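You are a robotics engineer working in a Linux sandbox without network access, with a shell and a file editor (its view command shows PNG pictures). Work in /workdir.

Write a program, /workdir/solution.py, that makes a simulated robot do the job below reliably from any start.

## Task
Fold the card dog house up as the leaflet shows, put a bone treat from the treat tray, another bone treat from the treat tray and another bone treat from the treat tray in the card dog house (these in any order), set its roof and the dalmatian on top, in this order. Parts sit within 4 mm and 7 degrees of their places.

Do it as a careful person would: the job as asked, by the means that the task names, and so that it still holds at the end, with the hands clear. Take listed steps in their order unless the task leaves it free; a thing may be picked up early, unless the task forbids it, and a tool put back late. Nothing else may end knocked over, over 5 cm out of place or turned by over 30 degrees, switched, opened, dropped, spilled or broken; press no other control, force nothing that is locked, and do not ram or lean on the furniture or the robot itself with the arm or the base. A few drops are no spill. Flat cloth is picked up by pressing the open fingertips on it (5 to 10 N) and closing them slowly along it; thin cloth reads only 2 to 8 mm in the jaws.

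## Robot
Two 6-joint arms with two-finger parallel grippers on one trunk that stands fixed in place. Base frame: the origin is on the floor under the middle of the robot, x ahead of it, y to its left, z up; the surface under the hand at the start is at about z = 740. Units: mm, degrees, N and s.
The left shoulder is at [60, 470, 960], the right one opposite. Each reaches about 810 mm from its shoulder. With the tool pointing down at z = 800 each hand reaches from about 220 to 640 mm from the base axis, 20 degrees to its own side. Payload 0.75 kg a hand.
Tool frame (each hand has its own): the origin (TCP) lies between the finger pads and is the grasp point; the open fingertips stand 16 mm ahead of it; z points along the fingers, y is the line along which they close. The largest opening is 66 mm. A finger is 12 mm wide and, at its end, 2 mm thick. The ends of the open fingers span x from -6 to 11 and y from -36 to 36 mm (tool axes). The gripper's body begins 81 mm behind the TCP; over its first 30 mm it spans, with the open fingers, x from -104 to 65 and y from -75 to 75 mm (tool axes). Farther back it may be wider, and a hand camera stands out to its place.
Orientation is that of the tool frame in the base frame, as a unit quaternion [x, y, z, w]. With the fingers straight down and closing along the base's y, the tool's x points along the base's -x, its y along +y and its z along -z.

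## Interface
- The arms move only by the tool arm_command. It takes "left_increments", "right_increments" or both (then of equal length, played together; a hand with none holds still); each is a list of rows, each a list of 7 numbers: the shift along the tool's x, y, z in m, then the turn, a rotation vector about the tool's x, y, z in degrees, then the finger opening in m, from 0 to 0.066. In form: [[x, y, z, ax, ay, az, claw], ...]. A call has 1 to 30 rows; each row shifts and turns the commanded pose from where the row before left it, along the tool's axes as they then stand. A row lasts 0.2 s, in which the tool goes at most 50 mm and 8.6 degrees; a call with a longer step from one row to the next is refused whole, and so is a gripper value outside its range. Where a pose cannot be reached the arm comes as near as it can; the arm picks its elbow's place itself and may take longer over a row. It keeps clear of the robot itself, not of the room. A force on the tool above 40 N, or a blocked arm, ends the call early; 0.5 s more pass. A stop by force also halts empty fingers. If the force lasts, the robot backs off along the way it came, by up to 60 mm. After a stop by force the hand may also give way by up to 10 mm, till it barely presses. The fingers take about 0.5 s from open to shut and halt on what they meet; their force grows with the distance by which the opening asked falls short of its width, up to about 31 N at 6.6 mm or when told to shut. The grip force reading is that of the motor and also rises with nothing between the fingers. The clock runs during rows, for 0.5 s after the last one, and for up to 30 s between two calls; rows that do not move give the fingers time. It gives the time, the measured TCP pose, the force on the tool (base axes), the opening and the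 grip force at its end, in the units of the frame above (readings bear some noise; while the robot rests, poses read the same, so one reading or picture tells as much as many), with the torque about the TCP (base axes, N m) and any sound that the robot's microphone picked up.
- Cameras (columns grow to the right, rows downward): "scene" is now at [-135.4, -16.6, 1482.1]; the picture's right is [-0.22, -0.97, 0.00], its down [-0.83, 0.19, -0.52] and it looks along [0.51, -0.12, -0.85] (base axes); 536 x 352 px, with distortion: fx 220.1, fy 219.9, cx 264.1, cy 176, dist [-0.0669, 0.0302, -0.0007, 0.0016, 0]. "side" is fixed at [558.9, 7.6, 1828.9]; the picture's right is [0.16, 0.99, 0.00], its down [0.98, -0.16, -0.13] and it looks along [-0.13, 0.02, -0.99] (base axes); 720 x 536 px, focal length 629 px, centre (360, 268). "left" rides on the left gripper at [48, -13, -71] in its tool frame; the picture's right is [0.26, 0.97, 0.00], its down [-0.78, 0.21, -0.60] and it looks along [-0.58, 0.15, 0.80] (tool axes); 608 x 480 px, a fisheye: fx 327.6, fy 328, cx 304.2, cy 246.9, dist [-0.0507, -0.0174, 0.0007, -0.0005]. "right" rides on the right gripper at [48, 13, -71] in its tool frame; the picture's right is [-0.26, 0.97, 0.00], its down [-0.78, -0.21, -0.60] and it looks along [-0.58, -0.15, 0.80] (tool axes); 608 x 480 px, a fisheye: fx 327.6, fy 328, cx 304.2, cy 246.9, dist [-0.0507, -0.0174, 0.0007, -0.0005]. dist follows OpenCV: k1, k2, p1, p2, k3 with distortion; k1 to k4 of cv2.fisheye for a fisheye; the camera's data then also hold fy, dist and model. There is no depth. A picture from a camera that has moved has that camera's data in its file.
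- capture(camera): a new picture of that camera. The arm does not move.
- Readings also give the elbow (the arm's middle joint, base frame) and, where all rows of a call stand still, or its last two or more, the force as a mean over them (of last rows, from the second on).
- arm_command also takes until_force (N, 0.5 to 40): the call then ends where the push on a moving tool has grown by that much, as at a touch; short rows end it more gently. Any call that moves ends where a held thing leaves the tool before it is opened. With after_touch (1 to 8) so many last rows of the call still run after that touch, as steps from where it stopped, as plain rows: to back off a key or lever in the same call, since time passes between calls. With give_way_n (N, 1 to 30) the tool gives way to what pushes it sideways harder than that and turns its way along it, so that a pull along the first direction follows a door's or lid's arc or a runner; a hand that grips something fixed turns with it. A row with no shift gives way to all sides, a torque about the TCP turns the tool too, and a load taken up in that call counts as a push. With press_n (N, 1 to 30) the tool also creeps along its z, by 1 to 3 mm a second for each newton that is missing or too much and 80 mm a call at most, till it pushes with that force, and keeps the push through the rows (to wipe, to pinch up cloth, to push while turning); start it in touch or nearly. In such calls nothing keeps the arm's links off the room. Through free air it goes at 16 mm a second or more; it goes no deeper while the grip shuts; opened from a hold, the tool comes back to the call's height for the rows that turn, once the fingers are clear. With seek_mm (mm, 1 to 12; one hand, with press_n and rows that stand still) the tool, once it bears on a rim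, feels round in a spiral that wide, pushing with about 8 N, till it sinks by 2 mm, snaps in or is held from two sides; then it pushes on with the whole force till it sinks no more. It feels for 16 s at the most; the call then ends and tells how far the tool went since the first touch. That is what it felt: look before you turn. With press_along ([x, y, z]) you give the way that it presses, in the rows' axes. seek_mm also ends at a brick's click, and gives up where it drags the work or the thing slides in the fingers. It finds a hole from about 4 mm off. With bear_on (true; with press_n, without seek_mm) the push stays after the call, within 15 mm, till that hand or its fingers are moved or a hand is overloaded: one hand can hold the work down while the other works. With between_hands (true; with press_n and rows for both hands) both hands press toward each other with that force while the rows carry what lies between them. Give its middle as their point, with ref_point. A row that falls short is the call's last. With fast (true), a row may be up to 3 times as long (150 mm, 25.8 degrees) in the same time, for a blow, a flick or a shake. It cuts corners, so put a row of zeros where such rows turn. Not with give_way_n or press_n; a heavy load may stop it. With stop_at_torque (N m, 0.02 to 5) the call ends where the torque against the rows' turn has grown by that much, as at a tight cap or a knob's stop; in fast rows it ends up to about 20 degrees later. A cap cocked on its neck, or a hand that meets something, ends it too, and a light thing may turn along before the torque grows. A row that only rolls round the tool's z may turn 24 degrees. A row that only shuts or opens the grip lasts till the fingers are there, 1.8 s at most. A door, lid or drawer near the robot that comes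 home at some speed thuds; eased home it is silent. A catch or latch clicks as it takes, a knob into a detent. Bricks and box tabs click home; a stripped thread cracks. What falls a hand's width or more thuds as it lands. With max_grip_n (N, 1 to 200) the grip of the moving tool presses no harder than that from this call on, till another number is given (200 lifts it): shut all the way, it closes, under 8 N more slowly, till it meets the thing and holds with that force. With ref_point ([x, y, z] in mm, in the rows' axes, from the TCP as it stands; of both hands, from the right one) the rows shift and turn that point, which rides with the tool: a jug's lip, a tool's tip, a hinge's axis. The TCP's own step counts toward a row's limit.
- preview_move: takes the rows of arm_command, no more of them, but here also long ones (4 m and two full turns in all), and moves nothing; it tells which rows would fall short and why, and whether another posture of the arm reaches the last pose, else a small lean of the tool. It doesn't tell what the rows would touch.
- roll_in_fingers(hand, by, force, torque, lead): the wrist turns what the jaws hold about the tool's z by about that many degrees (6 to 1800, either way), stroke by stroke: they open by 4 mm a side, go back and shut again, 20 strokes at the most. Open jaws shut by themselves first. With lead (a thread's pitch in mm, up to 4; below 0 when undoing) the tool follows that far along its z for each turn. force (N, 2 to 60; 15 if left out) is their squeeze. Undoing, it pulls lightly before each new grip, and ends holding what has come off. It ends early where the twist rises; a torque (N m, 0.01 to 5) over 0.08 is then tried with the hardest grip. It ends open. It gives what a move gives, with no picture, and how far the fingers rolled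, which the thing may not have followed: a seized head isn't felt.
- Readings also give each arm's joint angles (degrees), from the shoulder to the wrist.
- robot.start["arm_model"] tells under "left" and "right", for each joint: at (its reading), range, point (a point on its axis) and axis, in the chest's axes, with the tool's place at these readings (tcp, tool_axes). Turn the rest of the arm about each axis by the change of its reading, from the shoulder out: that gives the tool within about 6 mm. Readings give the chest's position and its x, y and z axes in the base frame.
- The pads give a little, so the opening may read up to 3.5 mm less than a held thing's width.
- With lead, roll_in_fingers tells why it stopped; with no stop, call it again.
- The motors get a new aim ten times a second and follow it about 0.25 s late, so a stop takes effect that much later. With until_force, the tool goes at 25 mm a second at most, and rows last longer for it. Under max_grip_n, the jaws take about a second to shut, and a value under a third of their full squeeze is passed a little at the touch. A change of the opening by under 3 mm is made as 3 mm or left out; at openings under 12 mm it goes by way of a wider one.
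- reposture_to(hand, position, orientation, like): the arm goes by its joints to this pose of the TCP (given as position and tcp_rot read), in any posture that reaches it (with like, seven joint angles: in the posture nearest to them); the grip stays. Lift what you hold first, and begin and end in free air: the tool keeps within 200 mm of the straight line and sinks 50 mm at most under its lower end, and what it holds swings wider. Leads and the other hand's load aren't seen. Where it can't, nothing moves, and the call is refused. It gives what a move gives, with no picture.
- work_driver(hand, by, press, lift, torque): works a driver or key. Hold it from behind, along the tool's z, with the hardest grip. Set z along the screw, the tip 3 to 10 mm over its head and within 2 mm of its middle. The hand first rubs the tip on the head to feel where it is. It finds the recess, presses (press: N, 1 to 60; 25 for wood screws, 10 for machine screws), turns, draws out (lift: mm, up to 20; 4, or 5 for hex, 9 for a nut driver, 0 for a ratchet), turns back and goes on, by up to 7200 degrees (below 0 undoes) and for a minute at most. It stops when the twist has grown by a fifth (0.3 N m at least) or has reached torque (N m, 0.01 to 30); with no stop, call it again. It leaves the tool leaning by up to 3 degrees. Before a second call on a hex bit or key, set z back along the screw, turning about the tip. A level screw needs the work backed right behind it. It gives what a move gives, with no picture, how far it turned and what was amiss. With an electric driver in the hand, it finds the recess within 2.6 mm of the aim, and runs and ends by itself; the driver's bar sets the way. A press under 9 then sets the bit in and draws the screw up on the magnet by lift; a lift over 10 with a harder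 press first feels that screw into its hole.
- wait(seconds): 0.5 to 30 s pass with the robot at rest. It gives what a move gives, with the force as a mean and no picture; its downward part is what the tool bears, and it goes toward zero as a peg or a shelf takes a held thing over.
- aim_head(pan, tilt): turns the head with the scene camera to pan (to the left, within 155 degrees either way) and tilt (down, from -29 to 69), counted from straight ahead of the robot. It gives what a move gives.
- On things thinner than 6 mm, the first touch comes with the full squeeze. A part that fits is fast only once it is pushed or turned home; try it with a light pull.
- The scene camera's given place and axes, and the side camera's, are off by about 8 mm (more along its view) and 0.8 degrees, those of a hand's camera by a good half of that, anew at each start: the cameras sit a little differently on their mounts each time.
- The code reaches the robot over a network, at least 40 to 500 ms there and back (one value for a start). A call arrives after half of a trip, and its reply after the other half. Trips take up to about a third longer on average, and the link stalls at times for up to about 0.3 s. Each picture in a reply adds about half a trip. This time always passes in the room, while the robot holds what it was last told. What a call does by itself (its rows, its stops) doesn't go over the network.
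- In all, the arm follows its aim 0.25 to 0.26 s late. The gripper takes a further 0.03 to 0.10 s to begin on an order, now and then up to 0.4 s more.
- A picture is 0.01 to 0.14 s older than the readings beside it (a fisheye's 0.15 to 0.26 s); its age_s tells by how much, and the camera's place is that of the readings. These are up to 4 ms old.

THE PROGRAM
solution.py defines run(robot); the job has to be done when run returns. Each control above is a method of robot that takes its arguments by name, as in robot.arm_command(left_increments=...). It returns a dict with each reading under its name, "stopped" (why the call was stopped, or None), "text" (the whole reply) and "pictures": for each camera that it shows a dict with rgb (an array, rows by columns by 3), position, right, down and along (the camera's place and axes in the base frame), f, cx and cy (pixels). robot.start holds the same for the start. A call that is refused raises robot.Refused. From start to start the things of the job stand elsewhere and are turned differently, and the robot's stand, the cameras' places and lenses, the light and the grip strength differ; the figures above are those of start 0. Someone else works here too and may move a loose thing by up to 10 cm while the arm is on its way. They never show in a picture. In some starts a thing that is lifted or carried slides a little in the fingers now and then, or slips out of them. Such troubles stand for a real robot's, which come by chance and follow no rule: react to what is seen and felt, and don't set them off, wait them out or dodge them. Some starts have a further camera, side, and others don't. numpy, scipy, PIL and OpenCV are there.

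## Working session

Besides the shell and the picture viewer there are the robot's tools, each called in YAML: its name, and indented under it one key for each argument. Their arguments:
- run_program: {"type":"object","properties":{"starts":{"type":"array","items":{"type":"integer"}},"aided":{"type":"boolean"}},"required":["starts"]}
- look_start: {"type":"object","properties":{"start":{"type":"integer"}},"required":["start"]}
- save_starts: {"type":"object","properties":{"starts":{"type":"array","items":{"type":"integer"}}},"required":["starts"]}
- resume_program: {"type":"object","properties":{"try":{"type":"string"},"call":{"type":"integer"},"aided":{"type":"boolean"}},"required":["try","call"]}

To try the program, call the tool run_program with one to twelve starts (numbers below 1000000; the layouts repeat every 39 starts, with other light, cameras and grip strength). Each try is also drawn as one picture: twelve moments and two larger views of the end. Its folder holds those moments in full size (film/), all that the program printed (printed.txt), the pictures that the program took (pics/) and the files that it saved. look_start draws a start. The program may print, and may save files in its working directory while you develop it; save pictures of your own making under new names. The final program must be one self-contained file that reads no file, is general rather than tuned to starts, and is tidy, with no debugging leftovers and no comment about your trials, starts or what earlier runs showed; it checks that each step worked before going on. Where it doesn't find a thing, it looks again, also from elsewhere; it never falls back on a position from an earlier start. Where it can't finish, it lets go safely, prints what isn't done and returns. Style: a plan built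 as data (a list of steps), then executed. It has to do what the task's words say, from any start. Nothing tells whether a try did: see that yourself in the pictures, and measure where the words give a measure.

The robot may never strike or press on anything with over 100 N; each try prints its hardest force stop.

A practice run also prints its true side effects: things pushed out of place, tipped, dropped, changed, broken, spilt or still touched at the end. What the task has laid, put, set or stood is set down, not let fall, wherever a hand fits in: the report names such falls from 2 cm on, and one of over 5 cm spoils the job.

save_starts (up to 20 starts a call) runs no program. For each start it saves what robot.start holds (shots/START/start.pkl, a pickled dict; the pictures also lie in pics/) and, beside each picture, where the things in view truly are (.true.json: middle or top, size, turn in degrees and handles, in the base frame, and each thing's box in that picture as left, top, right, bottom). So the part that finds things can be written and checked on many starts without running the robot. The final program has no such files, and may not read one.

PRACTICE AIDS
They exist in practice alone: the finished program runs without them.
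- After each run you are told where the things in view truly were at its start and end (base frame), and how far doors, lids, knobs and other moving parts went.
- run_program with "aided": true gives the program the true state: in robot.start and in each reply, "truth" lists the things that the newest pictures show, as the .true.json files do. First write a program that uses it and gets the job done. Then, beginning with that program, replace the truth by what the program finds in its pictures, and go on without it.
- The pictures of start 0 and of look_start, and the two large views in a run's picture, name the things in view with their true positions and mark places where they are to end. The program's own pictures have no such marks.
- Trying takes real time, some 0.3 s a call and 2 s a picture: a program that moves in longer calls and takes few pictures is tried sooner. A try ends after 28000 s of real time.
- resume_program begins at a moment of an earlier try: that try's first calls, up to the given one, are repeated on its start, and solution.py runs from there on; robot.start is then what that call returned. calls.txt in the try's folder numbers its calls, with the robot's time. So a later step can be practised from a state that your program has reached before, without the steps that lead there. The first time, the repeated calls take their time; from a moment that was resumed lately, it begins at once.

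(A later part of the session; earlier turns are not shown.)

```bash
cd /workdir; cat src/a_geom.py src/b_camera.py src/c_arm.py
```

```text
"""Folds the card dog house, fills it with three treats, and sets its roof and the dalmatian on top."""
import collections
import copy
import functools
import itertools

import cv2
import numpy as np
from scipy.ndimage import gaussian_filter1d
from scipy.optimize import least_squares
from scipy.spatial.transform import Rotation

# ---------------------------------------------------------------- geometry (mm, degrees)

TABLE = 740.0
UP = np.array([0.0, 0.0, 1.0])


def vec(*values):
    return np.array(values, float)


def unit(v):
    v = np.asarray(v, float)
    return v / (np.linalg.norm(v, axis=-1, keepdims=True) + 1e-12)


def sin(a):
    return np.sin(np.radians(a))


def cos(a):
    return np.cos(np.radians(a))


def atan2(y, x):
    return np.degrees(np.arctan2(y, x))


def wrap(a, period=360.0):
    return (a + period / 2) % period - period / 2


def rx(a):
    c, s = cos(a), sin(a)
    return np.array([[1, 0, 0], [0, c, -s], [0, s, c]])


def ry(a):
    c, s = cos(a), sin(a)
    return np.array([[c, 0, s], [0, 1, 0], [-s, 0, c]])


def rz(a):
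    c, s = cos(a), sin(a)
    return np.array([[c, -s, 0], [s, c, 0], [0, 0, 1]])


def rot(rotvec):
    return cv2.Rodrigues(np.radians(np.asarray(rotvec, float)))[0]


def rotvec(R):
    return Rotation.from_matrix(R).as_rotvec(degrees=True)


def aim(z, x):
    """The axes with this z, and with x as near to the given direction as may be."""
    z = unit(z)
    x = unit(np.asarray(x, float) - z * np.dot(x, z))
    return np.column_stack([x, np.cross(z, x), z])


class Frame:
    """A rigid pose: origin p and axes R."""

    def __init__(self, p=(0, 0, 0), R=np.eye(3)):
        self.p, self.R = np.array(p, float), np.array(R, float)

    def __matmul__(self, other):
        return Frame(self.p + self.R @ other.p, self.R @ other.R)

    def __call__(self, points):
        return np.asarray(points, float) @ self.R.T + self.p

    def inv(self):
        return Frame(-self.R.T @ self.p, self.R.T)

    def shifted(self, d):
        return Frame(self.p + d, self.R)

    def nudged(self, six):
        """Shifted by the first three numbers and turned about its origin by the last three."""
        return Frame(self.p + six[:3], rot(six[3:]) @ self.R)

    def towards(self, other, share):
        return Frame(self.p + share * (other.p - self.p), self.R @ rot(share * rotvec(self.R.T @ other.R)))


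def hinged(point, R):
    """The motion that turns by R about a point."""
    return Frame(np.asarray(point, float) - R @ point, R)


# ---------------------------------------------------------------- arm kinematics

SIDE = {"left": 1, "right": -1}
UPPER_ARM, FOREARM, HAND, ELBOW_SET = 305.9, 300.0, 200.0, 11.23
JOINT_LOW = vec(-170, -100, 14, -170, 12, -170)
JOINT_HIGH = vec(170, 68, 170, 170, 122, 170)
REACH = 596.0


def shoulder(hand):
    return vec(60, 470 * SIDE[hand], 960)


def links(hand, q):
    """The frames at the elbow, at the wrist and at the TCP."""
    s = SIDE[hand]
    R = rz(-s * q[0]) @ ry(q[1])
    elbow = Frame(shoulder(hand) + R @ vec(59.55, 0, 300), R @ ry(q[2]))
    wrist = Frame(elbow([0, 0, FOREARM]), elbow.R @ rz(-s * q[3]) @ ry(q[4]))
    return elbow, wrist, Frame(wrist([0, 0, HAND]), wrist.R @ rz(-s * q[5]))


def forward(hand, q):
    return links(hand, q)[2]


def inverse(hand, pose):
    """The joint angles for a pose, and the distance from shoulder to wrist that it needs."""
    s = SIDE[hand]
    w = pose.p - HAND * pose.R[:, 2] - shoulder(hand)
    reach = np.linalg.norm(w)
    d = min(reach, UPPER_ARM + FOREARM - 0.01)
    raised = np.degrees(np.arccos((UPPER_ARM ** 2 + d * d - FOREARM ** 2) / (2 * UPPER_ARM * d)))
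    bent = 180 - np.degrees(np.arccos((UPPER_ARM ** 2 + FOREARM ** 2 - d * d) / (2 * UPPER_ARM * FOREARM)))
    azimuth = atan2(w[1], w[0])
    q1, q2 = np.degrees(np.arccos(w[2] / reach)) - raised - ELBOW_SET, bent + ELBOW_SET
    M = (rz(azimuth) @ ry(q1 + q2)).T @ pose.R
    pitch = np.degrees(np.arccos(np.clip(M[2, 2], -1, 1)))
    return vec(-s * azimuth, q1, q2, -s * atan2(M[1, 2], M[0, 2]), pitch, -s * atan2(M[2, 1], -M[2, 0])), reach


def joint_axes(hand, q):
    """Each joint's axis and a point on it."""
    s = SIDE[hand]
    elbow, wrist, _ = links(hand, q)
    axes = [-s * UP, elbow.R[:, 1], elbow.R[:, 1], -s * elbow.R[:, 2], wrist.R[:, 1], -s * wrist.R[:, 2]]
    return np.array(axes), np.array([shoulder(hand)] * 2 + [elbow.p] + [wrist.p] * 3)


def levers(hand, q, point):
    """The way that a point of the tool goes per radian of each joint."""
    axes, origins = joint_axes(hand, q)
    return np.cross(axes, point - origins)


# ---------------------------------------------------------------- cameras

MAT_COLOUR = vec(0.7, 1, 0.865)


class Camera:
    """A picture with its lens and its pose (x right, y down, z along the view)."""

    def __init__(self, picture):
        u, _, vt = np.linalg.svd(np.array([picture["right"], picture["down"], picture["along"]], float).T)
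        self.pose = Frame(picture["position"], u @ vt)
        self.f = vec(picture["f"], picture.get("fy", picture["f"]))
        self.centre = vec(picture["cx"], picture["cy"])
        self.fisheye = picture.get("model") == "fisheye"
        self.k = np.array(picture.get("dist", [0] * 5), float)
        self.rgb = np.asarray(picture["rgb"])
        self.cache = {}

    def at(self, pose):
        other = copy.copy(self)
        other.pose = pose
        return other

    def project(self, points):
        Q = (np.asarray(points, float) - self.pose.p) @ self.pose.R
        k = self.k
        if self.fisheye:
            r = np.hypot(Q[..., 0], Q[..., 1]) + 1e-9
            t = np.minimum(np.arctan2(r, Q[..., 2]), 1.45)
            t2 = t * t
            ab = Q[..., :2] * (t * (1 + t2 * (k[0] + t2 * (k[1] + t2 * (k[2] + t2 * k[3])))) / r)[..., None]
        else:
            ab = self._distort(np.clip(Q[..., :2] / np.maximum(Q[..., 2:], 1e-3), -2, 2))
        return ab * self.f + self.centre

    def _distort(self, ab):
        k, a, b = self.k, ab[..., 0], ab[..., 1]
        r2 = a * a + b * b
        d = 1 + r2 * (k[0] + r2 * (k[1] + r2 * k[4]))
        return np.stack([a * d + 2 * k[2] * a * b + k[3] * (r2 + 2 * a * a),
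                         b * d + k[2] * (r2 + 2 * b * b) + 2 * k[3] * a * b], -1)

    def rays(self, pixels):
        seen = (np.asarray(pixels, float) - self.centre) / self.f
        k = self.k
        if self.fisheye:
            r = np.linalg.norm(seen, axis=-1, keepdims=True) + 1e-9
            t = r.copy()
            for _ in range(8):
                t2 = t * t
                t = np.minimum(r / (1 + t2 * (k[0] + t2 * (k[1] + t2 * (k[2] + t2 * k[3])))), 1.5)
            local = np.concatenate([seen / r * np.sin(t), np.cos(t)], -1)
        else:
            ab = seen.copy()
            for _ in range(10):
                ab = ab + seen - self._distort(ab)
            local = unit(np.concatenate([ab, np.ones_like(ab[..., :1])], -1))
        return local @ self.pose.R.T

    def on_level(self, pixels, z):
        """Where the pixels' rays meet the level z."""
        rays = self.rays(pixels)
        return self.pose.p + rays * ((z - self.pose.p[2]) / np.minimum(rays[..., 2:], -1e-3))

    def shows(self, points, border=4):
        uv = self.project(points)
        return np.all((uv > border) & (uv < np.array(self.rgb.shape[1::-1]) - 1 - border), -1)

    def across(self, points, tangents, outward):
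        """The pixels of edge points, and the picture's directions across the edges, pointing outward."""
        uv = self.project(points)
        t = self.project(points + 0.1 * tangents) - uv
        n = unit(np.stack([-t[:, 1], t[:, 0]], 1))
        flip = np.sum((self.project(points + 0.1 * outward) - uv) * n, 1) < 0
        return uv, np.where(flip[:, None], -n, n)

    def layer(self, name):
        """A smoothed channel of the picture, or the mask of a material."""
        if not self.cache:
            self.cache.update(materials(self.rgb))
        return self.cache[name]

    def read(self, name, points):
        return sample(self.layer(name), self.project(points))


def balanced(rgb):
    """The picture, smoothed and freed of its colour cast by way of the green mat."""
    smooth = cv2.GaussianBlur(rgb.astype(np.float32), (0, 0), 0.8)
    r, g, b = cv2.split(smooth)
    mat = (r < 0.85 * g) & (b < g) & (g > 35)
    if mat.mean() < 0.02:
        return smooth
    return smooth * np.clip(MAT_COLOUR / np.median(smooth[mat] / g[mat, None], 0), 0.85, 1.15).astype(np.float32)


def materials(rgb):
    smooth = balanced(rgb)
    r, g, b = cv2.split(smooth)
    warm, yellow = (r - g) / (r + g + 8), (r - b) / (r + b + 8)
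    masks = {"card": (warm < 0.22) & ((warm > 0.015) & (yellow > 0.06) & (r > 55) | (warm > 0.05) & (yellow > 0.16) & (r > 30)),
             "mat": (warm < -0.07) & (g > 30),
             "roof": (warm > 0.27) & (r > 45) & (g - b < 0.12 * r),
             "brown": (warm > 0.13) & (r > 45) & (g - b > 0.14 * r),
             "wood": (warm > 0.04) & (yellow > 0.15) & (g - b > 0.12 * r),
             "pale": (np.abs(warm) < 0.05) & (np.abs(yellow) < 0.1) & (g > 55)}
    layers = {name: mask.astype(np.float32) for name, mask in masks.items()}
    square = np.ones((5, 5), np.uint8)
    high, low = cv2.dilate(r, square), cv2.erode(r, square)
    grey = smooth.mean(2)
    around = cv2.GaussianBlur(grey, (0, 0), 5)
    return {"red": r, "green": g, "grey": grey, "warmth": 200 * warm, **layers,
            "spots": (around - cv2.GaussianBlur(grey, (0, 0), 1.3)) / (around + 15),
            "lit": (np.maximum(masks["card"], masks["mat"])).astype(np.float32),
            "contrast": cv2.GaussianBlur(np.minimum((high - low) / (high + 20) / 0.4, 1), (0, 0), 1)}


def sample(image, uv):
    flat = np.asarray(uv, np.float32).reshape(-1, 2)
    width = 4096
    padded = np.zeros((-(-max(len(flat), 1) // width) * width, 2), np.float32)
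    padded[:len(flat)] = flat
    values = cv2.remap(image, padded.reshape(-1, width, 2), None, cv2.INTER_LINEAR)
    return values.reshape(len(padded), *image.shape[2:])[:len(flat)].reshape(uv.shape[:-1] + image.shape[2:])


def scan(uv, n, span):
    """Steps along short lines across edges, and the pixels at these steps."""
    steps = np.arange(-span, span + 0.01, 0.5)
    return steps, uv[:, None] + n[:, None] * steps[:, None]


def slope(image, lines):
    """The rise per pixel along scan lines."""
    return 2 * gaussian_filter1d(sample(image, lines), 1.5, axis=1, order=1, mode="nearest")


def summit(score, steps):
    """The place and height of each row's highest score."""
    i = np.clip(score.argmax(1), 1, len(steps) - 2)
    a, b, c = (score[np.arange(len(i)), i + k] for k in (-1, 0, 1))
    return steps[i] + 0.5 * np.clip(0.5 * (a - c) / np.minimum(a - 2 * b + c, -1e-9), -1, 1), b


# ---------------------------------------------------------------- hand cameras against the fingers

TIP = vec(2.6, 0, 15.6)


def nominal_mount(hand):
    s = SIDE[hand]
    return Frame(vec(48, -13 * s, -71), aim(vec(-0.5765, 0.1527 * s, 0.8027), vec(0.256 * s, 0.9667, 0)))


def finger_outline(opening):
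    """Points, tangents and outward directions of the fingers' outline as the hand's camera sees it."""
    points, outward = [], []
    for s in (1, -1):
        pad = opening / 2 - 0.34
        back, front, share = np.arange(2, 26, 1.5), np.arange(2, 44, 2.5), np.linspace(0.15, 0.85, 8)
        points += [np.stack([7.39 + 0.21 * back, s * (pad + 2.71 + 0.41 * back), TIP[2] - back], 1),
                   np.stack([-2.13 - 0.35 * front, s * (pad + 0.1 * front), TIP[2] - front], 1),
                   np.stack([-2.13 + 9.52 * share, s * pad + 0 * share, TIP[2] + 0 * share], 1)]
        outward += [np.tile(o, (len(p), 1)) for o, p in zip(([0.7, 0.7 * s, 0.3], [-1, 0, 0.3], [0, 0, 1]), points[-3:])]
    return np.vstack(points), np.vstack([np.gradient(p, axis=0) for p in points]), np.vstack(outward)


def find_mount(camera, hand, opening):
    """The camera's pose in the tool frame, and the share of the fingers' outline that bears it out."""
    nominal = nominal_mount(hand)
    points, tangents, outward = finger_outline(opening)
    grey = camera.layer("grey")
    dark = np.log(np.minimum(cv2.GaussianBlur(grey, (0, 0), 1.3), 75) + 10)
    _, n = camera.at(nominal).across(points, tangents, outward)
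    shift = np.zeros(3)
    for step, count in ((1.5, 9), (0.5, 3)):
        axis = step * np.arange(-count, count + 1)
        grid = shift + np.stack(np.meshgrid(axis, axis, axis), -1).reshape(-1, 3)
        uv = camera.at(nominal).project(points - grid[:, None])
        shift = grid[(sample(dark, uv + 3 * n) - sample(dark, uv - 3 * n)).sum(1).argmax()]
    six = np.r_[shift, 0, 0, 0]
    for span in (6, 3):
        uv, n = camera.at(nominal.nudged(six)).across(points, tangents, outward)
        steps, lines = scan(uv, n, span)
        offset, rise = summit(slope(grey, lines) / (1 + (sample(grey, lines - 3 * n[:, None]) / 55) ** 4), steps)
        seen = uv + n * offset[:, None]

        def misfit(x):
            gaps = np.sum((camera.at(nominal.nudged(x)).project(points) - seen) * n, 1)[rise > 5]
            return np.r_[gaps / 0.8, x[:3] / 8, x[3:] / 0.6]
        six = least_squares(misfit, six, loss="cauchy").x
    return nominal.nudged(six), np.sum(np.abs(misfit(six)[:-6]) < 1) / len(points)


# ---------------------------------------------------------------- what is known

class Belief:
    """Named blocks of numbers with one joint covariance: the arms' errors and the things' poses."""

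    def __init__(self):
        self.x, self.P, self.index = np.zeros(0), np.zeros((0, 0)), {}

    def __getitem__(self, name):
        return self.x[self.index[name]]

    def set(self, name, mean, sigma):
        n = len(mean)
        if name not in self.index:
            self.index[name] = np.arange(len(self.x), len(self.x) + n)
            self.x, self.P = np.r_[self.x, np.zeros(n)], np.pad(self.P, (0, n))
        i = self.index[name]
        self.x[i], self.P[i, :], self.P[:, i] = mean, 0, 0
        self.P[i, i] = np.square(sigma)

    def sigma(self, name):
        i = self.index[name]
        return np.sqrt(self.P[i, i])

    def loosen(self, name, sigma):
        i = self.index[name]
        self.P[i, i] += np.square(sigma)

    def fade(self, name, keep, sigma):
        """Lets a block drift back toward zero with the given spread."""
        i = self.index[name]
        self.x[i] *= keep
        self.P[i, :] *= keep
        self.P[:, i] *= keep
        self.loosen(name, np.sqrt(1 - keep ** 2) * np.asarray(sigma))

    def copy(self):
        return copy.deepcopy(self)

    def adopt(self, other):
        self.x, self.P, self.index = other.x.copy(), other.P.copy(), dict(other.index)

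    def refine(self, prior, names, misfit, soft=1.5, rounds=3):
        """Fits the named blocks to residuals (in units of their noise), starting from the present values."""
        i = np.concatenate([self.index[name] for name in names])
        stiffness = np.linalg.inv(prior.P[np.ix_(i, i)])
        for _ in range(rounds):
            r = misfit()
            J = np.empty((len(r), len(i)))
            for column, k in enumerate(i):
                self.x[k] += 0.01
                J[:, column] = (misfit() - r) / 0.01
                self.x[k] -= 0.01
            w = 1 / (1 + (r / soft) ** 2)
            H = J.T @ (J * w[:, None]) + stiffness
            self.x[i] -= np.linalg.solve(H, J.T @ (w * r) + stiffness @ (self.x[i] - prior.x[i]))
        gain = prior.P[:, i] @ stiffness
        self.x = prior.x + gain @ (self.x[i] - prior.x[i])
        P = prior.P - gain @ (prior.P[np.ix_(i, i)] - np.linalg.inv(H)) @ gain.T
        self.P = (P + P.T) / 2


# ---------------------------------------------------------------- one arm

STICTION = vec(0.13, 0.80, 0.36, 0.22, 0.22, 0.15)      # degrees by which each joint trails its command
SOFTNESS = vec(1.33, 0.22, 0.25, 5.4, 1.5, 5.5)         # degrees per N m
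ERROR_MEAN = vec(0, 0, 0, 0, 0, 0, 0.7, 0, 0, 0, 0.38, 0, 0, 0, 0)
ERROR_SIGMA = vec(0.7, 0.4, 0.4, 3, 3, 3, 0.3, 0.3, 1, 0.1, 0.15, 0.3, 5, 5, 3)
PLAY_SIGMA = vec(0.7, 0.7, 0.6, 0.2, 0.2, 0.2)


class Goal:
    """A true pose of the TCP, with the opening (None: as before) and a force to exert at the fingertips."""

    def __init__(self, pose, opening=None, push=(0, 0, 0)):
        self.pose, self.opening, self.push = pose, opening, np.array(push, float)

    def within(self, frame):
        return Goal(frame @ self.pose, self.opening, frame.R @ self.push)

    def shifted(self, d):
        return Goal(self.pose.shifted(d), self.opening, self.push)


def touch(point, R, opening, finger=0, push=(0, 0, 0)):
    """The goal that puts a fingertip (1 or -1 along the tool's y; 0: midway between them) at a point."""
    return Goal(Frame(np.asarray(point, float) - R @ (TIP + vec(0, finger * opening / 2, 0)), R), opening, push)


class Arm:
    """Turns true poses into commands, allowing for the readings' errors, for sag and for friction."""

    def __init__(self, hand, belief, reply):
        self.hand, self.belief = hand, belief
        self.blocks = [hand + " error", hand + " play"]
        belief.set(self.blocks[0], ERROR_MEAN, ERROR_SIGMA)
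        belief.set(self.blocks[1], np.zeros(6), PLAY_SIGMA)
        self.mount = nominal_mount(hand)
        self.read(reply)
        self.command = self.reading
        self.opening = self.width
        self.trim = np.zeros(6)
        self.wanted, self.heading, self.push = self.q.copy(), np.zeros(6), np.zeros(3)
        self.looked_from = self.q.copy()

    def read(self, reply):
        hand = self.hand
        self.reading = Frame(reply[hand + "_position"], Rotation.from_quat(reply[hand + "_tcp_rot"]).as_matrix())
        self.q = inverse(hand, self.reading)[0]
        self.force = np.array(reply[hand + "_ft_force"], float)
        self.width = float(reply[hand + "_gripper_width"])

    def true_pose(self, q, belief=None):
        error, play = ((belief or self.belief)[name] for name in self.blocks)
        pose = forward(self.hand, q + error[:6]) @ Frame(error[6:9], rot(error[9:12]))
        return pose.shifted(error[12:]).nudged(play)

    def joints_for(self, pose):
        error, play = (self.belief[name] for name in self.blocks)
        plain = pose.nudged(-play).shifted(-error[12:]) @ Frame(error[6:9], rot(error[9:12])).inv()
        q, reach = inverse(self.hand, plain)
        return q - error[:6], reach

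    def margin(self, pose):
        """How far inside the arm's range a pose lies; below zero it is out of it."""
        q, reach = self.joints_for(pose)
        margin = min(np.min(q - JOINT_LOW), np.min(JOINT_HIGH - q), (REACH - reach) / 2)
        return min(margin, gap_to_stand(hand_balls(self.hand, pose, 20))) if pose.p[0] < 330 else margin

    @property
    def pose(self):
        return self.true_pose(self.q)

    @property
    def target(self):
        return self.true_pose(self.wanted)

    def lead(self, q, heading, push):
        """The angles by which the command has to lead the joints."""
        tip = forward(self.hand, q)(TIP)
        lever = levers(self.hand, q, tip) / 1000
        sag = vec(0, 0.55 - 1.9 * sin(q[1] + ELBOW_SET), 0, 4.5 * lever[3, 2], -0.7 + 2.5 * lever[4, 2], 0)
        return self.trim + sag + STICTION * heading + SOFTNESS * (lever @ push)

    def step(self, q, push, opening):
        """The rows that take the arm on to these joint angles."""
        change = q - self.wanted
        self.heading = np.where(np.abs(change) > 0.02, np.sign(change), self.heading)
        self.wanted, self.push, self.opening = q, push, opening
        return forward(self.hand, q + self.lead(q, self.heading, push))

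    def learn(self, moved):
        """Corrects the lead by what the joints that moved in free air fell short."""
        self.trim = np.clip(self.trim + np.where(moved, 0.7, 0) * np.clip(self.wanted - self.q, -2, 2), -3, 3)


# ---------------------------------------------------------------- both arms

class Stopped(Exception):
    """A move was cut short."""


class Body:
    """The robot: moves, pictures and sounds."""

    def __init__(self, robot):
        self.robot, self.reply, self.belief = robot, robot.start, Belief()
        self.arms = {hand: Arm(hand, self.belief, robot.start) for hand in SIDE}
        self.clicks = 0

    def take(self, reply):
        self.reply = reply
        self.clicks += str(reply.get("heard", "")).count("click")
        for arm in self.arms.values():
            arm.read(reply)
            if "commanded pose is now the measured" in reply["text"]:
                arm.command, arm.wanted, arm.push = arm.reading, arm.q.copy(), np.zeros(3)

    def picture(self, name):
        for arm in self.arms.values():
            way = np.abs(arm.q - arm.looked_from).sum()
            if way > 0.5:
                self.belief.fade(arm.blocks[1], 0.9 * np.exp(-way / 60), PLAY_SIGMA)
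                arm.looked_from = arm.q.copy()
        return Camera(self.robot.capture(camera=name)["pictures"][name])

    def wait(self, seconds):
        self.take(self.robot.wait(seconds=seconds))

    def play(self, tracks, **options):
        """Runs lists of (joint angles, push, opening), one a hand and all equally long, a row for each entry."""
        rows = {hand: [] for hand in tracks}
        for entries in zip(*tracks.values()):
            ends = {hand: self.arms[hand].step(*entry) for hand, entry in zip(tracks, entries)}
            starts = {hand: self.arms[hand].command for hand in tracks}
            parts = max(max(np.linalg.norm(ends[h].p - starts[h].p) / 49,
                            np.linalg.norm(rotvec(starts[h].R.T @ ends[h].R)) / 8.5) for h in tracks)
            parts = max(1, int(np.ceil(parts)))
            for hand in tracks:
                arm = self.arms[hand]
                for k in range(parts):
                    pose = starts[hand].towards(ends[hand], (k + 1) / parts)
                    change, arm.command = arm.command.inv() @ pose, pose
                    rows[hand].append([*map(float, change.p / 1000), *map(float, rotvec(change.R)),
                                       float(np.clip(arm.opening, 0, 66)) / 1000])
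        for first in range(0, len(rows[next(iter(rows))]), 30):
            self.take(self.robot.arm_command(**{h + "_increments": r[first:first + 30] for h, r in rows.items()}, **options))
            if self.reply["stopped"]:
                raise Stopped(self.reply["stopped"])

    def move(self, speed=25, turn=6, rest=0, free=False, options=None, **goals):
        """Takes the hands along straight lines through their goals, by at most speed and turn a row."""
        goals = {hand: way if isinstance(way, list) else [way] for hand, way in goals.items()}
        goals = {hand: [g if isinstance(g, Goal) else Goal(g) for g in way] for hand, way in goals.items()}
        arms = [self.arms[hand] for hand in goals]
        before = {arm.hand: arm.q for arm in arms}
        last = {arm.hand: Goal(arm.target, arm.opening, arm.push) for arm in arms}
        tracks = {hand: [] for hand in goals}
        for stage in zip(*goals.values()):
            count = max(max(np.linalg.norm(g.pose.p - last[h].pose.p) / speed, np.linalg.norm(g.push - last[h].push) / 6,
                            np.linalg.norm(rotvec(g.pose.R.T @ last[h].pose.R)) / turn) for h, g in zip(goals, stage))
            count = max(1, int(np.ceil(count)))
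            for arm, goal in zip(arms, stage):
                start = last[arm.hand]
                opening = start.opening if goal.opening is None else goal.opening
                for share in np.arange(1, count + 1) / count:
                    q, reach = arm.joints_for(start.pose.towards(goal.pose, share))
                    if reach > REACH + 8 or np.any(q < JOINT_LOW - 4) or np.any(q > JOINT_HIGH + 4):
                        raise Stopped(f"out of the {arm.hand} arm's range")
                    tracks[arm.hand].append((q, start.push + share * (goal.push - start.push), opening))
                last[arm.hand] = Goal(goal.pose, opening, goal.push)
        self.play({hand: track + track[-1:] * rest for hand, track in tracks.items()}, **(options or {}))
        if free:
            for arm in arms:
                arm.learn(np.abs(arm.q - before[arm.hand]) > 0.15)

    def swing(self, **goals):
        """Takes the hands to their goals by their joints, slowing toward the end and never sagging on the way."""
        arms = [self.arms[hand] for hand in goals]
        before, ends = [arm.q for arm in arms], [arm.joints_for(goals[arm.hand].pose)[0] for arm in arms]
        count = int(max(max(np.max(np.abs(end - arm.wanted) / vec(4, 4, 5, 7, 6, 8)),
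                            np.linalg.norm(goals[arm.hand].pose.p - arm.target.p) / 38) for arm, end in zip(arms, ends))) + 2
        tracks = {}
        for arm, end in zip(arms, ends):
            opening = arm.opening if goals[arm.hand].opening is None else goals[arm.hand].opening
            floor = min(lowest(arm.hand, arm.true_pose(q)) for q in (arm.wanted, end))
            tracks[arm.hand] = []
            for share in np.r_[np.arange(1, count) / (count - 0.6), 1]:
                q = arm.wanted + share * (end - arm.wanted)
                sag = floor - lowest(arm.hand, arm.true_pose(q))
                if sag > 1:
                    q = np.clip(arm.joints_for(arm.true_pose(q).shifted(sag * UP))[0], q - 25, q + 25)
                tracks[arm.hand].append((q, np.zeros(3), opening))
        self.play(tracks)
        for arm, q in zip(arms, before):
            arm.learn(np.abs(arm.q - q) > 0.15)

    def settle(self, hand, pose, tolerance=0.7, tries=4):
        """Brings a free hand to a pose, joint by joint, and leaves the joints in the middle of their slack."""
        arm = self.arms[hand]
        q = arm.joints_for(pose)[0]
        for _ in range(tries):
            if np.linalg.norm(arm.pose(TIP) - pose(TIP)) < tolerance:
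                break
            before, short = arm.q, q - arm.q
            matters = np.abs(short) * np.linalg.norm(levers(hand, q, pose(TIP)), axis=1).clip(100) / 57.3 > tolerance / 3
            arm.wanted, arm.heading = q, np.where(matters, np.sign(short), 0)
            self.play({hand: [(q, np.zeros(3), arm.opening)] * 2})
            arm.learn(matters | (np.abs(arm.q - before) > 0.15))
        if np.linalg.norm(arm.pose(TIP) - pose(TIP)) > tolerance + 5:
            arm.trim[:] = 0
            raise Stopped(f"the {hand} hand doesn't get to its place")
```

```bash
cd /workdir; cat src/d_house.py src/e_see.py src/f_room.py
```

```text
# ---------------------------------------------------------------- the card house

CARD = 2.0
GABLE_HINGE, GABLE_APEX = 56.1, 159.3
EAR_HINGE, WALL_HINGE, TOP_HINGE, INNER_HINGE, WALL_END = 68.5, 70.8, 122.8, 127.5, 178.3
ENDS = (-1, 1)
HINGES = ([("gable", sy) for sy in ENDS] + [("ear", sx, sy) for sx in ENDS for sy in ENDS]
          + [(part, sx) for sx in ENDS for part in ("outer", "top", "inner")])


def panel_shapes():
    """Each panel's corners in the flat blank; the door is in the gable at -y."""
    shapes = {("base",): [(WALL_HINGE, -GABLE_HINGE), (WALL_HINGE, GABLE_HINGE),
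                          (-WALL_HINGE, GABLE_HINGE), (-WALL_HINGE, -GABLE_HINGE)]}
    for s in ENDS:
        shapes["gable", s] = np.multiply([(-EAR_HINGE, GABLE_HINGE), (EAR_HINGE, GABLE_HINGE), (EAR_HINGE, 112.6),
                                          (0, GABLE_APEX), (-EAR_HINGE, 112.6)], (1, s))
        for part, x0, y0, x1, y1 in (("outer", WALL_HINGE, 56.3, TOP_HINGE, 56.3), ("top", TOP_HINGE, 53.3, INNER_HINGE, 53),
                                     ("inner", INNER_HINGE, 53, WALL_END, 50.3)):
            shapes[part, s] = np.multiply([(x0, y0), (x0, -y0), (x1, -y1), (x1, y1)], (s, 1))
        for sy in ENDS:
            shapes["ear", s, sy] = np.multiply([(EAR_HINGE, 106.3), (EAR_HINGE, 57.6), (120.3, 58.3), (120.3, 90.3),
                                                (95, 104)], (s, sy))
    return {name: np.c_[np.array(corners, float), np.zeros(len(corners))] for name, corners in shapes.items()}


SHAPES = panel_shapes()


def panel_frames(angles):
    """For each panel, the motion from the flat blank to its place; angles as in HINGES."""
    a = dict(zip(HINGES, angles))
    frames = {("base",): Frame()}
    for s in ENDS:
        frames["gable", s] = hinged(vec(0, s * GABLE_HINGE, 0), rx(s * a["gable", s]))
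        for sx in ENDS:
            frames["ear", sx, s] = frames["gable", s] @ hinged(vec(sx * EAR_HINGE, 0, 0), ry(-sx * a["ear", sx, s]))
        chain = Frame()
        for part, x in (("outer", WALL_HINGE), ("top", TOP_HINGE), ("inner", INNER_HINGE)):
            chain = frames[part, s] = chain @ hinged(vec(s * x, 0, 0), ry(-s * a[part, s]))
    return frames


def within(corners, points):
    """Which points lie over a convex outline."""
    sides, to = np.roll(corners, -1, 0) - corners, points[:, None] - corners
    turn = sides[:, 0] * to[..., 1] - sides[:, 1] * to[..., 0]
    return np.all(turn > 0, 1) | np.all(turn < 0, 1)


def blank_edges(spacing=5.0):
    """Points along the panels' edges and the base's slots: panel, point, tangent, outward direction."""
    rows = []
    for name, corners in SHAPES.items():
        for a, b in zip(corners, np.roll(corners, -1, 0)):
            length, t = np.linalg.norm(b - a), unit(b - a)
            out = np.cross(t, UP) * np.sign(np.cross(t, UP) @ (a - corners.mean(0)))
            count = int((length - 6) / spacing)
            rows += [(name, a + t * s, t, out) for s in np.linspace(3, length - 3, max(count + 1, 0)) if length > 12]
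    for sx in ENDS:
        for y in (-38, -33, -27, -22, 22, 27, 33, 38):
            rows += [(("base",), vec(sx * 66.3 + e * 1.7, y, 0), vec(0, 1, 0), vec(-e, 0, 0)) for e in ENDS]
    names = list(SHAPES)
    return (np.array([names.index(r[0]) for r in rows]), *(np.array([r[k] for r in rows]) for k in (1, 2, 3)))


EDGE_PANEL, EDGE_POINT, EDGE_TANGENT, EDGE_OUT = blank_edges()
EDGE_IS_CUT = ~np.any([within(corners, EDGE_POINT + 3 * EDGE_OUT) for corners in SHAPES.values()], 0)


def on_table(x, y, yaw):
    return Frame(vec(x, y, TABLE + CARD / 2), rz(yaw))


def placed_panels(belief, folds=None):
    """Rotations and origins of all panels, in the order of SHAPES."""
    house, frames = on_table(*belief["house"]), panel_frames(belief["folds"] if folds is None else folds)
    placed = [house @ frames[name] for name in SHAPES]
    return np.array([f.R for f in placed]), np.array([f.p for f in placed])


def on_panels(panels, local, which=slice(None)):
    """Points that belong to the edge points, taken from the flat blank to their places."""
    R, p = (part[EDGE_PANEL[which]] for part in panels)
    return np.einsum("nij,nj->ni", R, local[which]) + p


def turned_with_panels(panels, directions):
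    return np.einsum("nij,nj->ni", panels[0][EDGE_PANEL], directions)


def hidden_by_panels(eye, points, panels, skip=-1):
    """Which points lie behind a panel other than their own, seen from the eye."""
    hidden = np.zeros(len(points), bool)
    for k, (corners, R, p) in enumerate(zip(SHAPES.values(), *panels)):
        e, local = (eye - p) @ R, (points - p) @ R
        share = e[2] / (e[2] - local[:, 2] + 1e-9)
        crossed = within(corners, e + share[:, None] * (local - e))
        hidden |= crossed & (share > 0) & (share < 1) & (np.abs(local[:, 2]) > 1.5) & (skip != k)
    return hidden


# ---------------------------------------------------------------- fitting models to pictures

class View:
    """A picture whose camera pose follows the belief."""

    def __init__(self, camera, arm=None):
        self.camera, self.arm = camera, arm
        self.q = None if arm is None else arm.q.copy()
        self.blocks = arm.blocks if arm else ["head"]

    def posed(self, belief):
        if self.arm is None:
            return self.camera.at(self.camera.pose.nudged(belief["head"]))
        return self.camera.at(self.arm.true_pose(self.q, belief) @ self.arm.mount)


def fit(belief, view, model, spans=(12, 7, 4, 3), guess=None):
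    """Refines the belief with one picture of a model, starting from a guessed pose; returns the matches that agree."""
    prior, blocks = belief.copy(), list(dict.fromkeys([*view.blocks, *model.blocks]))
    if guess is not None:
        corners = model.corners[view.posed(belief).shows(guess(model.corners), -60)]
        pixels = view.posed(belief).project(guess(corners))
        belief.refine(prior, blocks, lambda: (view.posed(belief).project(model.pose(corners)) - pixels).ravel() / 2, soft=50, rounds=4)
    for span in spans:
        points, seen, n = model.match(view.posed(belief), span)
        if len(seen) < 8:
            belief.adopt(prior)
            return 0

        def misfit():
            return np.sum((view.posed(belief).project(points()) - seen) * n, 1)
        belief.refine(prior, blocks, misfit, soft=max(0.6, span / 5), rounds=2)
    return int(np.sum(np.abs(misfit()) < 1))


def search(pose, judge, reach, step, turns, lifts=(0,), plane=np.eye(3)):
    """The best of a grid of shifts and turns of a pose in a plane; judge(axes, places) scores many places at once."""
    shifts = step * np.arange(-(reach // step), reach // step + 1)
    places = pose.p + np.stack(np.meshgrid(shifts, shifts, lifts), -1).reshape(-1, 3) @ plane.T
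    best = (-np.inf, pose)
    for turn in turns:
        R = rot(turn * plane[:, 2]) @ pose.R
        score = judge(R, places[:, None])
        if score.max() > best[0]:
            best = (score.max(), Frame(places[score.argmax()], R))
    return best


def box_corners(*half):
    return np.stack(np.meshgrid(*[(-h, 0, h) for h in half]), -1).reshape(-1, 3).astype(float)


# ---------------------------------------------------------------- seeing the house

class House:
    """The card's pose on the table and the angles of its folds."""

    blocks = ["house", "folds"]
    corners = box_corners(70, 56, 0)

    def __init__(self, belief):
        self.belief = belief
        belief.set("house", [400, 0, 0], [200, 200, 90])
        belief.set("folds", np.zeros(len(HINGES)), np.full(len(HINGES), 0.2))

    @property
    def pose(self):
        return on_table(*self.place)

    @property
    def place(self):
        return self.belief["house"]

    @property
    def finished(self):
        return self.belief["folds"].min() > 75

    def panel(self, *name):
        return self.pose @ panel_frames(self.belief["folds"])[name]

    def fold(self, *hinge):
        return self.belief["folds"][HINGES.index(hinge)]

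    def set_folds(self, angles, sigma=3):
        folds, sigmas = self.belief["folds"], self.belief.sigma("folds")
        for hinge, angle in angles.items():
            folds[HINGES.index(hinge)], sigmas[HINGES.index(hinge)] = angle, sigma
        self.belief.set("folds", folds, sigmas)

    def put(self, pose, sigma):
        self.belief.set("house", [*pose.p[:2], atan2(pose.R[1, 0], pose.R[0, 0])], sigma)

    def turn_round(self):
        """Swaps the finished house's front and back in the belief."""
        self.belief.x[self.belief.index["house"][2]] += 180

    def match(self, camera, span):
        """Looks across the predicted edges for the step from card to mat."""
        panels = placed_panels(self.belief)
        normal = turned_with_panels(panels, np.tile(UP, (len(EDGE_POINT), 1)))
        facing = np.sum(unit(camera.pose.p - on_panels(panels, EDGE_POINT)) * normal, 1)
        local = EDGE_POINT + UP * (CARD / 2 * np.sign(facing))[:, None]
        world = on_panels(panels, local)
        shown = camera.shows(world) & (np.abs(facing) > 0.1) & ~hidden_by_panels(camera.pose.p, world, panels, EDGE_PANEL)
        uv, n = camera.across(world, turned_with_panels(panels, EDGE_TANGENT), turned_with_panels(panels, EDGE_OUT))
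        steps, lines = scan(uv, n, span)
        beyond = np.max([sample(camera.layer("mat"), lines + d * n[:, None]) for d in (1.5, 3, 6)], 0)
        score = -slope(camera.layer("red"), lines) * sample(camera.layer("card"), lines - 3 * n[:, None]) * beyond
        offset, strength = summit(score, steps)
        good = shown & (strength > 4)
        return lambda: on_panels(placed_panels(self.belief), local, good), (uv + n * offset[:, None])[good], n[good]

    def outline(self, eye, margin):
        """Pairs of points just inside and just outside the house's outline as seen from the eye, in its frame."""
        panels = placed_panels(self.belief)
        rim = on_panels(panels, EDGE_POINT)
        ray, out = unit(rim - eye), turned_with_panels(panels, EDGE_OUT)
        across = unit(np.cross(ray, turned_with_panels(panels, EDGE_TANGENT)))
        across *= margin * np.sign(np.sum(across * out, 1, keepdims=True))

        def covered(points):
            return hidden_by_panels(eye, eye + 4 * (points - eye), panels)
        clear = covered(rim - across) & covered(rim - 1.5 * across) & ~covered(rim + across) & ~covered(rim + across / 2)
        return self.pose.inv()((rim - across)[clear]), self.pose.inv()((rim + across)[clear])

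    def find(self, camera, reach, step, turns, lifts=(0,)):
        """The pose at which the house's outline best meets the picture's, and the share of it that does."""
        pose = self.pose

        def judge(R, places):
            eye = pose(Frame(pose.p, R).inv()(camera.pose.p))
            inside, outside = (part[::2] @ R.T + places for part in self.outline(eye, 0.8 * step))
            return (camera.read("card", inside) * camera.read("mat", outside)).sum(1) / (inside.shape[1] + 10)
        return search(pose, judge, reach, step, turns, lifts)

    def borne_out(self, camera):
        """The share of the outline in view at which the picture agrees with the belief."""
        inside, outside = (self.pose(part) for part in self.outline(camera.pose.p, 4 if camera.fisheye else 7))
        agrees = camera.read("card", inside) * camera.read("mat", outside)
        differs = camera.read("mat", inside) + camera.read("card", outside) * camera.read("lit", inside) / 2
        return agrees.sum() / (agrees.sum() + np.minimum(differs, 1).sum() + 3)

    def judge_folds(self, camera, evidence, folds, moving):
        """How well the cut edges of the moving panels meet edges in the picture, and their faces meet card."""
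        panels = placed_panels(self.belief, folds)
        mine = EDGE_IS_CUT & np.isin(EDGE_PANEL, moving)
        rim, face = (on_panels(panels, EDGE_POINT - d * EDGE_OUT, mine) for d in (0, 5))
        shown = camera.shows(rim) & ~hidden_by_panels(camera.pose.p, rim, panels, EDGE_PANEL[mine])
        shown = shown * np.maximum(camera.read("lit", rim), camera.read("lit", face))
        uv = camera.project(rim)
        length = np.linalg.norm(camera.project(on_panels(panels, EDGE_POINT + EDGE_TANGENT, mine)) - uv, axis=1)
        length *= np.linalg.norm(rim - camera.pose.p, axis=1) / camera.f[0]
        return np.sum(shown * length * sample(evidence, uv)) - np.sum(camera.read("mat", face))

    def measure(self, camera, hinges, choices):
        """Sets some folds to the choice of angles that the picture bears out best; returns its score."""
        columns = [HINGES.index(hinge) for hinge in hinges]
        moving = [list(SHAPES).index(hinge) for hinge in hinges]
        evidence = camera.layer("contrast") - 0.5
        known = np.zeros(evidence.shape, np.uint8)
        edges = camera.project(on_panels(placed_panels(self.belief), EDGE_POINT))
        for k, name in enumerate(SHAPES):
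            if k not in moving and not (name[0] == "ear" and ("gable", name[2]) in hinges):
                line = edges[EDGE_PANEL == k].round().astype(np.int32)
                steps = np.linalg.norm(np.diff(EDGE_POINT[EDGE_PANEL == k], axis=0), axis=1)
                cv2.polylines(known, np.split(line, np.flatnonzero(steps > 8) + 1), False, 1, 7)
        evidence[known > 0] = np.minimum(evidence[known > 0], 0.1)
        trials = np.tile(self.belief["folds"], (len(choices), 1))
        trials[:, columns] = np.reshape(choices, (len(choices), -1))
        scores = [self.judge_folds(camera, evidence, folds, moving) for folds in trials]
        self.set_folds(dict(zip(hinges, trials[np.argmax(scores), columns])), 2)
        return max(scores)


# ---------------------------------------------------------------- keeping clear

STAND_FRONT, STAND_TOP = 180.0, 835.0


@functools.lru_cache(None)
def hand_shape(hand, opening):
    balls = [(52, -14 * SIDE[hand], -77, 13), (-82, 0, -112, 29), (-45, 0, -115, 18), (0, 0, -125, 34), (0, 0, -185, 38)]
    balls += [(x, y, -95, 16) for x in (-12, 8) for y in (-60, -36, -12, 12, 36, 60)]
    for s in ENDS:
        for depth in (8, 20, 35, 52, 72):
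            r = 1.4 + 0.2 * depth
            balls += [(TIP[0] - 0.07 * depth + e * (3.4 + 0.08 * depth), s * (opening / 2 + 0.05 * depth + r),
                       TIP[2] - depth, r) for e in ENDS]
    return np.array(balls, float)


def hand_balls(hand, pose, opening):
    """The hand as balls: rows of x, y, z and radius."""
    balls = hand_shape(hand, round(opening))
    return np.c_[pose(balls[:, :3]), balls[:, 3]]


def lowest(hand, pose):
    balls = hand_balls(hand, pose, 66)
    return np.min(balls[:, 2] - balls[:, 3])


def gap_between(a, b):
    return np.min(np.linalg.norm(a[:, None, :3] - b[:, :3], axis=2) - a[:, None, 3] - b[:, 3])


def gap_to_stand(balls):
    return np.min(np.hypot(np.maximum(balls[:, 0] - STAND_FRONT, 0), np.maximum(balls[:, 2] - STAND_TOP, 0)) - balls[:, 3])


def gap_to_box(balls, frame, half):
    outside = np.abs(frame.inv()(balls[:, :3])) - half
    return np.min(np.linalg.norm(np.maximum(outside, 0), axis=1) + np.minimum(outside.max(1), 0) - balls[:, 3])


def gap_to_panel(balls, frame, corners):
    local = frame.inv()(balls[:, :3])
    sides = unit(np.cross(np.roll(corners, -1, 0) - corners, UP))
    sides *= np.sign(np.sum(sides * (corners - corners.mean(0)), 1, keepdims=True))
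    beside = np.maximum(np.sum((local[:, None] - corners) * sides, 2).max(1), 0)
    return np.min(np.hypot(beside, local[:, 2]) - balls[:, 3])


class Plan:
    """A map of the table seen from above, with the distance from each cell to the nearest other thing."""

    CELL = 4.0
    X, Y = np.arange(150, 800, CELL), np.arange(-700, 701, CELL)

    def __init__(self, camera, house):
        self.points = np.stack([*np.meshgrid(self.X, self.Y, indexing="ij"), np.full((len(self.X), len(self.Y)), TABLE)], -1)
        mat = camera.read("mat", self.points) > 0.5
        self.edge = np.percentile(self.X[mat[:, np.abs(self.Y) < 450].argmax(0)], 30)
        cells = self.points.reshape(-1, 3)
        own = hidden_by_panels(camera.pose.p, cells - 2 * UP, placed_panels(house.belief)).reshape(mat.shape)
        self.own = cv2.dilate(own.astype(np.uint8), np.ones((7, 7), np.uint8)) > 0
        brightest = np.maximum(camera.read("red", self.points), camera.read("green", self.points))
        things = ~mat & ~self.own & (brightest > 70) & (self.points[..., 0] > self.edge + 16)
        self.things = cv2.morphologyEx(things.astype(np.uint8), cv2.MORPH_OPEN, np.ones((4, 4), np.uint8)) > 0
        self.distance = self.CELL * cv2.distanceTransform((~self.things).astype(np.uint8), cv2.DIST_L2, 5)

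    def room(self, points):
        cells = (np.asarray(points, float)[..., :2] - (self.X[0], self.Y[0])) / self.CELL
        return sample(self.distance, np.clip(cells, 0, np.array(self.distance.shape) - 1)[..., ::-1])

    def gap(self, balls, height=115):
        """How far a hand keeps from the things on the table, taking all of them to be that high."""
        beside = self.room(balls[:, :3])
        return np.min(np.hypot(beside, np.maximum(balls[:, 2] - TABLE - height, 0)) - balls[:, 3])


def viewpoint(target, azimuth, lean, distance):
    """The pose whose camera sees a target between the open fingertips, from that azimuth and distance."""
    R = rz(azimuth) @ ry(lean) @ aim(-UP, [1, 0, 0])
    return Frame(target - R @ (vec(48, 0, -71) + distance * vec(-sin(20), 0, cos(20))), R)
```

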